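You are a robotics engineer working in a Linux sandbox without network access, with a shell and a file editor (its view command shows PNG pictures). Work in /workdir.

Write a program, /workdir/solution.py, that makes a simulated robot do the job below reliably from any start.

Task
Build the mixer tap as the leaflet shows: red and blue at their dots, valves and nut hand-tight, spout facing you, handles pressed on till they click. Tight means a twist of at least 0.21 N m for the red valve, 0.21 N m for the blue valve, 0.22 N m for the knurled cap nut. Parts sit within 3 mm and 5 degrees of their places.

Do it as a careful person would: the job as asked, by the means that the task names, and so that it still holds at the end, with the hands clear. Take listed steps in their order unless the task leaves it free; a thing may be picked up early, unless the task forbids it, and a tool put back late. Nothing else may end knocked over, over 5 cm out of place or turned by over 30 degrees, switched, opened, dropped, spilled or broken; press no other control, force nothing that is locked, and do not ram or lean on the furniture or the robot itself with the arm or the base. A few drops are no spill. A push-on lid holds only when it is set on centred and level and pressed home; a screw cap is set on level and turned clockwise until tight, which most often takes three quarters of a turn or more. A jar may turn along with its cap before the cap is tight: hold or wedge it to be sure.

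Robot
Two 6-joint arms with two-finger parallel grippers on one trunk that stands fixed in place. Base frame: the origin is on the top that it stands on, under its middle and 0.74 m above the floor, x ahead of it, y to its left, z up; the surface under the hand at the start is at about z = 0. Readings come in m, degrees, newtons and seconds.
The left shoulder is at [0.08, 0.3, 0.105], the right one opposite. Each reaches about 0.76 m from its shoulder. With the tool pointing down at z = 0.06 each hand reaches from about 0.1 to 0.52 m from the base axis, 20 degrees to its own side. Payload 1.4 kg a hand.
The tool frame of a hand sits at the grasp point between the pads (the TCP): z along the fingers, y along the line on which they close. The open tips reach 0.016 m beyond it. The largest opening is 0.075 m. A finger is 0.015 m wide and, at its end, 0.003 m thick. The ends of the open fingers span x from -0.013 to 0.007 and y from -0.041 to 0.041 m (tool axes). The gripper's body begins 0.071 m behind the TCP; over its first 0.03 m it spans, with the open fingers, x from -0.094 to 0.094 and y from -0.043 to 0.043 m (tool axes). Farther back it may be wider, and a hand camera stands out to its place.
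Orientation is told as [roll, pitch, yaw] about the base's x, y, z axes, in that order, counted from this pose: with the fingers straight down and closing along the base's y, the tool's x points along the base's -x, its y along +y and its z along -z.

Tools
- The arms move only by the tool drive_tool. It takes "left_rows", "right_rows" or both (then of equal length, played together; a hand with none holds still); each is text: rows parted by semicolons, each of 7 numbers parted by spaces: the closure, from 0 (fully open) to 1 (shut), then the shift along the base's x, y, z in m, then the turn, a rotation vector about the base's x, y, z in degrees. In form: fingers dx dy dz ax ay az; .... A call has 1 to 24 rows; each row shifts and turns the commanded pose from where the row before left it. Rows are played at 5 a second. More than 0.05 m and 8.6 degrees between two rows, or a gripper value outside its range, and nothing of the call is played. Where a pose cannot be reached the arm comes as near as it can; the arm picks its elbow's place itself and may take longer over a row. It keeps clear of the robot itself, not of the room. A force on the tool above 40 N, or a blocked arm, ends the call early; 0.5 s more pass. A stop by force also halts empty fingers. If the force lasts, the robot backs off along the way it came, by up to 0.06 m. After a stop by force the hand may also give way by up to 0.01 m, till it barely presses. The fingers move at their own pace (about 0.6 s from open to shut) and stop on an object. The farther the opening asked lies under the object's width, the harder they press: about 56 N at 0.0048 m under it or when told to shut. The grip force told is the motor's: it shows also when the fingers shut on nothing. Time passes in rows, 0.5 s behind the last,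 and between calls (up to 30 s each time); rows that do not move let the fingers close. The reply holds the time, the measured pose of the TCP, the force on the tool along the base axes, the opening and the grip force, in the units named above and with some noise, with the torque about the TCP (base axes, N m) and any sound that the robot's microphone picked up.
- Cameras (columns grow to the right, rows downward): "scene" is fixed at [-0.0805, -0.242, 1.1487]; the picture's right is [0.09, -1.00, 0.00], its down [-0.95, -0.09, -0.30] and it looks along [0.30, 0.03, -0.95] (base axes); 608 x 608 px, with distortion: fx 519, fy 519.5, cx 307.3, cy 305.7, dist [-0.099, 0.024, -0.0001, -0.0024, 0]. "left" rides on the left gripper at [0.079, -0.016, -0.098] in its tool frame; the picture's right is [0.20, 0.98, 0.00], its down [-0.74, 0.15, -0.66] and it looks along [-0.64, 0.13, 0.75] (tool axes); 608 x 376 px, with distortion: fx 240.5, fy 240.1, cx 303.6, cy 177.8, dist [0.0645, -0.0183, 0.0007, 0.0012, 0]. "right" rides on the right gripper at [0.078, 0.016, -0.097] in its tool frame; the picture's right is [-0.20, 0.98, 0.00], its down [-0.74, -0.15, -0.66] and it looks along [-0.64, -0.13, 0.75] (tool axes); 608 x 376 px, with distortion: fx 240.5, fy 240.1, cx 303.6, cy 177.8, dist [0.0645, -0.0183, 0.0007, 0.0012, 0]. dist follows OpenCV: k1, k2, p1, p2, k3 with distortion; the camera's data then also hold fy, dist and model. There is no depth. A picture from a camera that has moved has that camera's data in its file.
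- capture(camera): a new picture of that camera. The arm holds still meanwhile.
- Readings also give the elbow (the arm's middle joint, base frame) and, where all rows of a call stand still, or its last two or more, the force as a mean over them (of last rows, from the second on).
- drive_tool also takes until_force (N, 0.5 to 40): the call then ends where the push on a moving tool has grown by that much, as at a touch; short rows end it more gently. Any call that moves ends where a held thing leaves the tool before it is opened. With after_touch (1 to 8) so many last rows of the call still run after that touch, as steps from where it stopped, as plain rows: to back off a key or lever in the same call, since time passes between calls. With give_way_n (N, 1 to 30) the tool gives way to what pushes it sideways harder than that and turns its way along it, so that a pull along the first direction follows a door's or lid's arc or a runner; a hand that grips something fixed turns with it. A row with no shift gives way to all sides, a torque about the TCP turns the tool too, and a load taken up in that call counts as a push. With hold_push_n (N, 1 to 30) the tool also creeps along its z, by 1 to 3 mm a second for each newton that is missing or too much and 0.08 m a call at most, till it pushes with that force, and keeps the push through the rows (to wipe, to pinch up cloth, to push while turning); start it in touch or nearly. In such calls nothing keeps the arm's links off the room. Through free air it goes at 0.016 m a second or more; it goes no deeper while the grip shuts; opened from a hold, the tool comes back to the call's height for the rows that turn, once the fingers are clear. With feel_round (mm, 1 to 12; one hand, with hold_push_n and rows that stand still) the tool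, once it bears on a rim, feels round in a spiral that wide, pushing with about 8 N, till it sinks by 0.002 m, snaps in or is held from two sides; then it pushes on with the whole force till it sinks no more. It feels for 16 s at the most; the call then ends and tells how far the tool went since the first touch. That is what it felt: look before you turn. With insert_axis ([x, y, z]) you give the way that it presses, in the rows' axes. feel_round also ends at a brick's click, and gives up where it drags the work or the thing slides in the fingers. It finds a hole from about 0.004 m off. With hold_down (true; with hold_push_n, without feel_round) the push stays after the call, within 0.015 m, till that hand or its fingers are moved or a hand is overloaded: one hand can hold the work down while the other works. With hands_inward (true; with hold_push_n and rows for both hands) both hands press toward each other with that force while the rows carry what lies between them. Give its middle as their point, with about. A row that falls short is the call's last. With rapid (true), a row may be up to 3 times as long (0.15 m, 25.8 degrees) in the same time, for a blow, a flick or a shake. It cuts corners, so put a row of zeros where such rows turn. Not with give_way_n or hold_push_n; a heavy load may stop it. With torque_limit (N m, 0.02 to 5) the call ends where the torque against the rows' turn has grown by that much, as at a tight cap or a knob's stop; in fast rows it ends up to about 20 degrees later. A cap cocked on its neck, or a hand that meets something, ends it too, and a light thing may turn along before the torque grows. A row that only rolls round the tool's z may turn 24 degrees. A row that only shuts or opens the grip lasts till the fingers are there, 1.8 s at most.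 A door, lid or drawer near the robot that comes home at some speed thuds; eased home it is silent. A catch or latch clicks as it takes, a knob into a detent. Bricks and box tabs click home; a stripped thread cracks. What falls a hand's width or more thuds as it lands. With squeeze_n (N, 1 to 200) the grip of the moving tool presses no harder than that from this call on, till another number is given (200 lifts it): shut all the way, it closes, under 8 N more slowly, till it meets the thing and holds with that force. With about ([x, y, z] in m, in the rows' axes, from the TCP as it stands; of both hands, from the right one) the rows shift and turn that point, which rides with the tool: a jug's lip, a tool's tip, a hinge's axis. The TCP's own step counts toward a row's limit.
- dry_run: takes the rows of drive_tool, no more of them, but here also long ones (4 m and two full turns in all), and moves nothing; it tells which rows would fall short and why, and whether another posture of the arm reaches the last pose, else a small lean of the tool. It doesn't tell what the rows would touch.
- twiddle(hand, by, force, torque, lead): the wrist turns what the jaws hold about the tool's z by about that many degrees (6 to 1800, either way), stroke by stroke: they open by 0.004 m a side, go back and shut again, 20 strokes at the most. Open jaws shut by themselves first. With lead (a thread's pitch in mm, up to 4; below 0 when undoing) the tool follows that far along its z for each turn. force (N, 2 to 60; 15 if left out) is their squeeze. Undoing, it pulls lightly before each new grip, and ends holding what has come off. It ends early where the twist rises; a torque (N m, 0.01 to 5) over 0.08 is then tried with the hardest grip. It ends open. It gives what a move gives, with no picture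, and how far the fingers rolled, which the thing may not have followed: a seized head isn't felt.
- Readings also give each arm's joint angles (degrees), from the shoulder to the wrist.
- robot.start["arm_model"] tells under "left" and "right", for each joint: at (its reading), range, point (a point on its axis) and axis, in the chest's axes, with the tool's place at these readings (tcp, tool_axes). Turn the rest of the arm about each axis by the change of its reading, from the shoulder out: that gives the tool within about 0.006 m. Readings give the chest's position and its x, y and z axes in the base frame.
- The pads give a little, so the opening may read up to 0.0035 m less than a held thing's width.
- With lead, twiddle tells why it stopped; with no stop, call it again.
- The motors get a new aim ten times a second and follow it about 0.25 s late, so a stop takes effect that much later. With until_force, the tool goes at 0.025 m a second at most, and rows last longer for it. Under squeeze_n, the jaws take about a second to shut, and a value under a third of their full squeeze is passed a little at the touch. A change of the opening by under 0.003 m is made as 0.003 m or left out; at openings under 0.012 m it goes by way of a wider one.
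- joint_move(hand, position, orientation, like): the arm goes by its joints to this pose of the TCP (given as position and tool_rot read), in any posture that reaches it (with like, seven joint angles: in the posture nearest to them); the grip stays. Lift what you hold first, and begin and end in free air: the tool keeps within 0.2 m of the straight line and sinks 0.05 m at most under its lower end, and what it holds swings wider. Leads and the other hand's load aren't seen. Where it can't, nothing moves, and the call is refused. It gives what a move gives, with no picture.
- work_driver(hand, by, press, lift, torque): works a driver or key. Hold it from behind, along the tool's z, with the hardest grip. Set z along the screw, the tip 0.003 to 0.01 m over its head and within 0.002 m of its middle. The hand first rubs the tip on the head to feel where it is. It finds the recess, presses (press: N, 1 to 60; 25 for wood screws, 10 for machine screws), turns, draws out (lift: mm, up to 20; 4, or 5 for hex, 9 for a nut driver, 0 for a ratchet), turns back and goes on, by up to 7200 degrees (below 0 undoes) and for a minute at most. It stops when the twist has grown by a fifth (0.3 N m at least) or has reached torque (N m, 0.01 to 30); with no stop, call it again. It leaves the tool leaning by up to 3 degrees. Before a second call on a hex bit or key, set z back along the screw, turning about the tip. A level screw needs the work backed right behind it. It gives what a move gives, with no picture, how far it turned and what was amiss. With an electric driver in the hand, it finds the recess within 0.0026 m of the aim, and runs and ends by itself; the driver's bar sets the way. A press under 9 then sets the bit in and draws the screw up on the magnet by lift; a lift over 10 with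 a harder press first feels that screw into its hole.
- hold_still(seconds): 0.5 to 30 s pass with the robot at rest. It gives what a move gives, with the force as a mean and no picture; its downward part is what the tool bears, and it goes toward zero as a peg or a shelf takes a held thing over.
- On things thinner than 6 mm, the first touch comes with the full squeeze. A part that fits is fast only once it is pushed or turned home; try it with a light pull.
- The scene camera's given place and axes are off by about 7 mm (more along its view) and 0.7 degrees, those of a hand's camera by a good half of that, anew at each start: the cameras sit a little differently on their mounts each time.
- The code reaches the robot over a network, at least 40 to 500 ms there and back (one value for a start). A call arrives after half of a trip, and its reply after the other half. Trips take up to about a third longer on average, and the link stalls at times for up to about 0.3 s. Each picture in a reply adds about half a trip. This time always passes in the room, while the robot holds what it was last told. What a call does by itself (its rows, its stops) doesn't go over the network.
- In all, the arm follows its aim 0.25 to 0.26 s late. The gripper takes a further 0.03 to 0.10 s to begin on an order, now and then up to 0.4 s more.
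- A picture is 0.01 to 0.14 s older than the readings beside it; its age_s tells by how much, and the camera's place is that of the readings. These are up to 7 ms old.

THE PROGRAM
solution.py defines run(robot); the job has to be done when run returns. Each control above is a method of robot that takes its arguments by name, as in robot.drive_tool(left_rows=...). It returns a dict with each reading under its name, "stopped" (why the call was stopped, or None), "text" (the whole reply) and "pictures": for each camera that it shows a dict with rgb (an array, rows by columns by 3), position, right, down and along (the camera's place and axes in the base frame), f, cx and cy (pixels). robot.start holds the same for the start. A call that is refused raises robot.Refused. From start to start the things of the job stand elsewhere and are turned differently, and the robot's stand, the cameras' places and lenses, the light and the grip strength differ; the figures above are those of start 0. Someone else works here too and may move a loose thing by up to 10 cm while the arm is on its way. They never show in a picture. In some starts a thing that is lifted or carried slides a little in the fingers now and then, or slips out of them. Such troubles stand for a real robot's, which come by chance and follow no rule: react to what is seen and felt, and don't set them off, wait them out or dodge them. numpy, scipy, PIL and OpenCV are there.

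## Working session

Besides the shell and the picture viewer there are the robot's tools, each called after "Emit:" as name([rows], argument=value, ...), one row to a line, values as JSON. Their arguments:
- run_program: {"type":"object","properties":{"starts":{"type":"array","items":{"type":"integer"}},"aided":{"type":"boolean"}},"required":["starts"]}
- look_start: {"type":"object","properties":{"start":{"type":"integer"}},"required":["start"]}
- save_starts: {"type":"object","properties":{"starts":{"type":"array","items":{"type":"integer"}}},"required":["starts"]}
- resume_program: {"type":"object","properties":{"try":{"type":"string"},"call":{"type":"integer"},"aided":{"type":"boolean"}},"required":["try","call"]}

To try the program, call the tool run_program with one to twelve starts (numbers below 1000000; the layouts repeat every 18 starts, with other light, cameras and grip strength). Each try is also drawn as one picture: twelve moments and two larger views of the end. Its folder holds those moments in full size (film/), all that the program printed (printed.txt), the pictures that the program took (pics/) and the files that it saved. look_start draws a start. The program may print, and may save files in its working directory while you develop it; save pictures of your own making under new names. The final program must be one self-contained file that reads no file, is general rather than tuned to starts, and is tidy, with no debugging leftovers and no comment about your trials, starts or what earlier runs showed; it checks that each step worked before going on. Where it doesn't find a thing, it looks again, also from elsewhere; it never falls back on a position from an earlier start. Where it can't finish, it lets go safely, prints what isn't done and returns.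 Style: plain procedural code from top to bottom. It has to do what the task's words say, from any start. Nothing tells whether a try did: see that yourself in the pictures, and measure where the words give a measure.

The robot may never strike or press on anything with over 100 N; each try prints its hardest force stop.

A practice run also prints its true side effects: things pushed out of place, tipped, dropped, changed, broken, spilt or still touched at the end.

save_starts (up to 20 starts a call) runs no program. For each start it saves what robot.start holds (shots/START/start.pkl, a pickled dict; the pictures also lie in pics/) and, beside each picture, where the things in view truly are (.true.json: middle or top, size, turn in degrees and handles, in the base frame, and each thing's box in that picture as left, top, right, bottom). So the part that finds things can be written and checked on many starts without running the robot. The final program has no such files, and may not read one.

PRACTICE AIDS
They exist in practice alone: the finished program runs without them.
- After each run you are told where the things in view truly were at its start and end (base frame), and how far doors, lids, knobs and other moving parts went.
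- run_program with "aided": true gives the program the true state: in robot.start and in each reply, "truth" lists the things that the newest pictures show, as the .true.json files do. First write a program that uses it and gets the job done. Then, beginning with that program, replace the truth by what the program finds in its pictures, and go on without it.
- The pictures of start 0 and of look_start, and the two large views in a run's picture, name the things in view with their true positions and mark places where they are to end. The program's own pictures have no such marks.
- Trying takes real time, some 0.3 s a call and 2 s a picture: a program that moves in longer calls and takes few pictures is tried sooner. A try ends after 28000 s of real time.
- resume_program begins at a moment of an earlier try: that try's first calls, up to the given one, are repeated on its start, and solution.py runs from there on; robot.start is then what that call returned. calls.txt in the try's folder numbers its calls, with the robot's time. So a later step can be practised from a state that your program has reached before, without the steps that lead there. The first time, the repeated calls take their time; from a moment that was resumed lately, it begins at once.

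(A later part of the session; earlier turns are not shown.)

View /workdir/runs/045_start406/film.png

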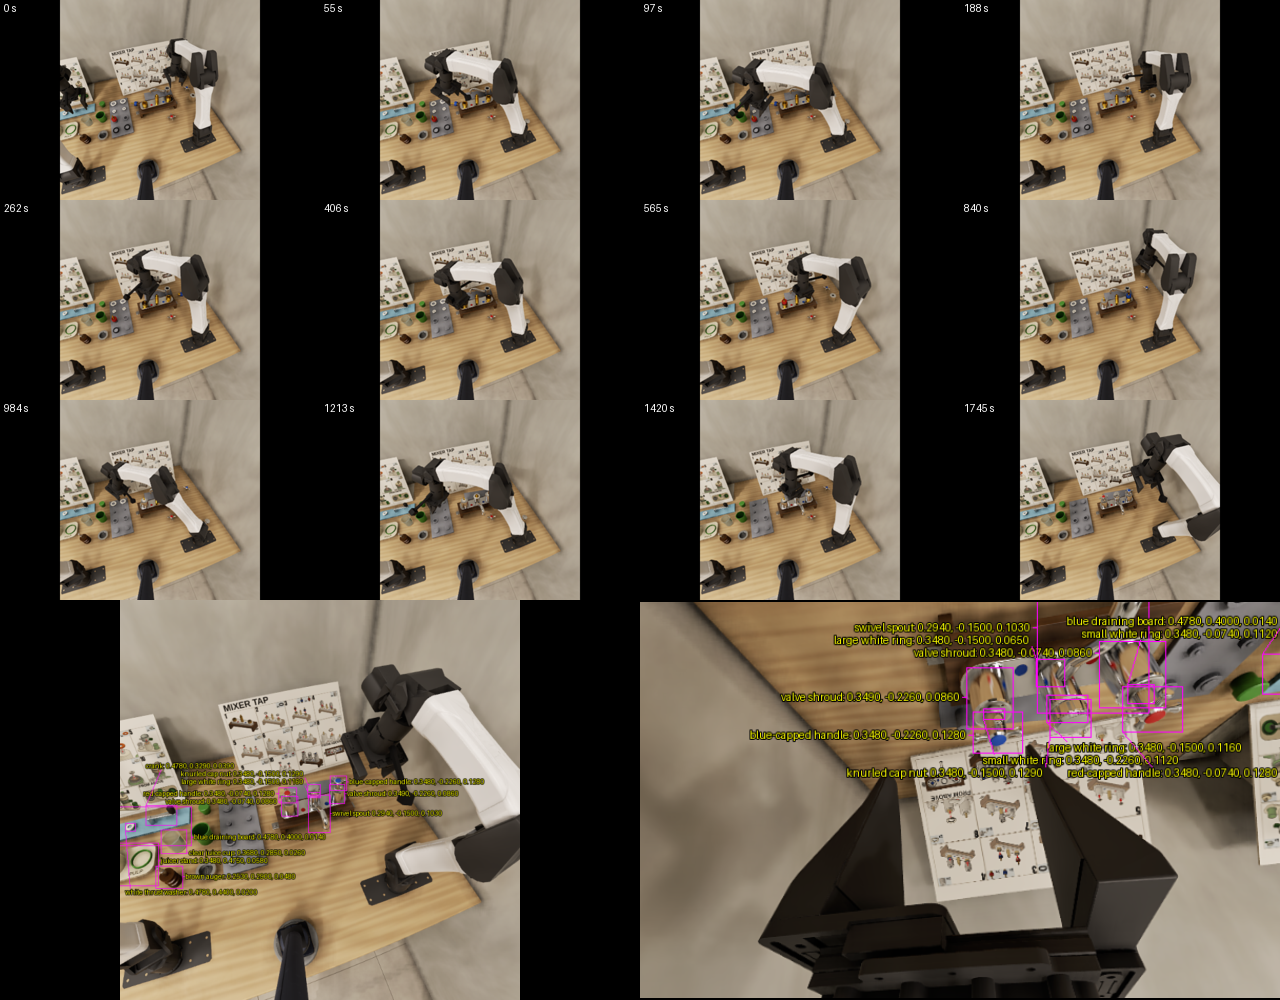

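View /workdir/runs/042_start320/film.png

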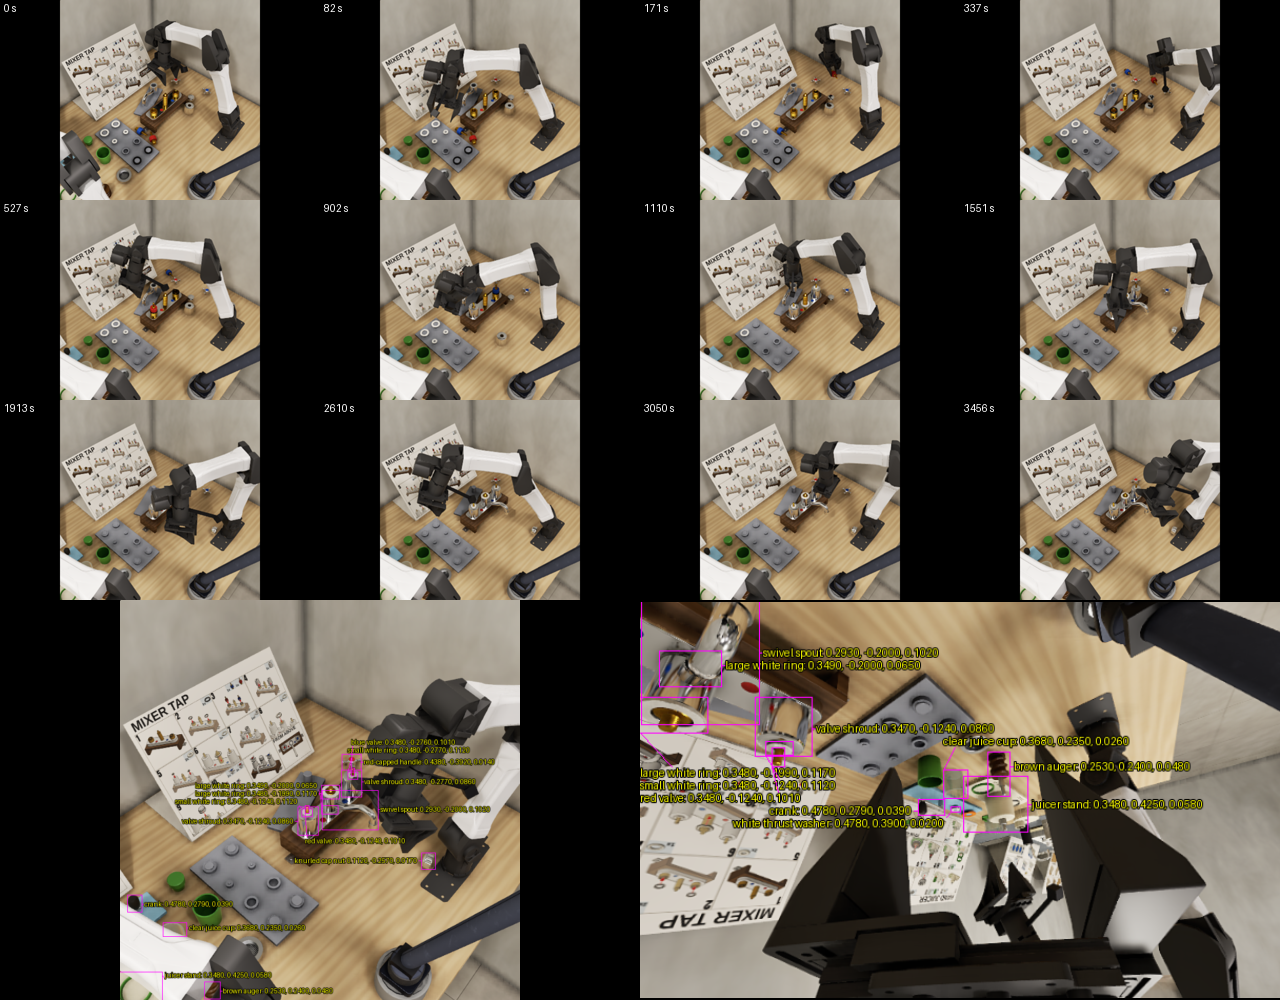

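```bash
cd /workdir; cmp solution.py final_045.py && cmp solution.py runs/045_start401/solution.py && echo same; grep -v "drive_tool$\|capture$\|dry_run$" runs/045_start406/calls.txt | head
```

```text
same
```

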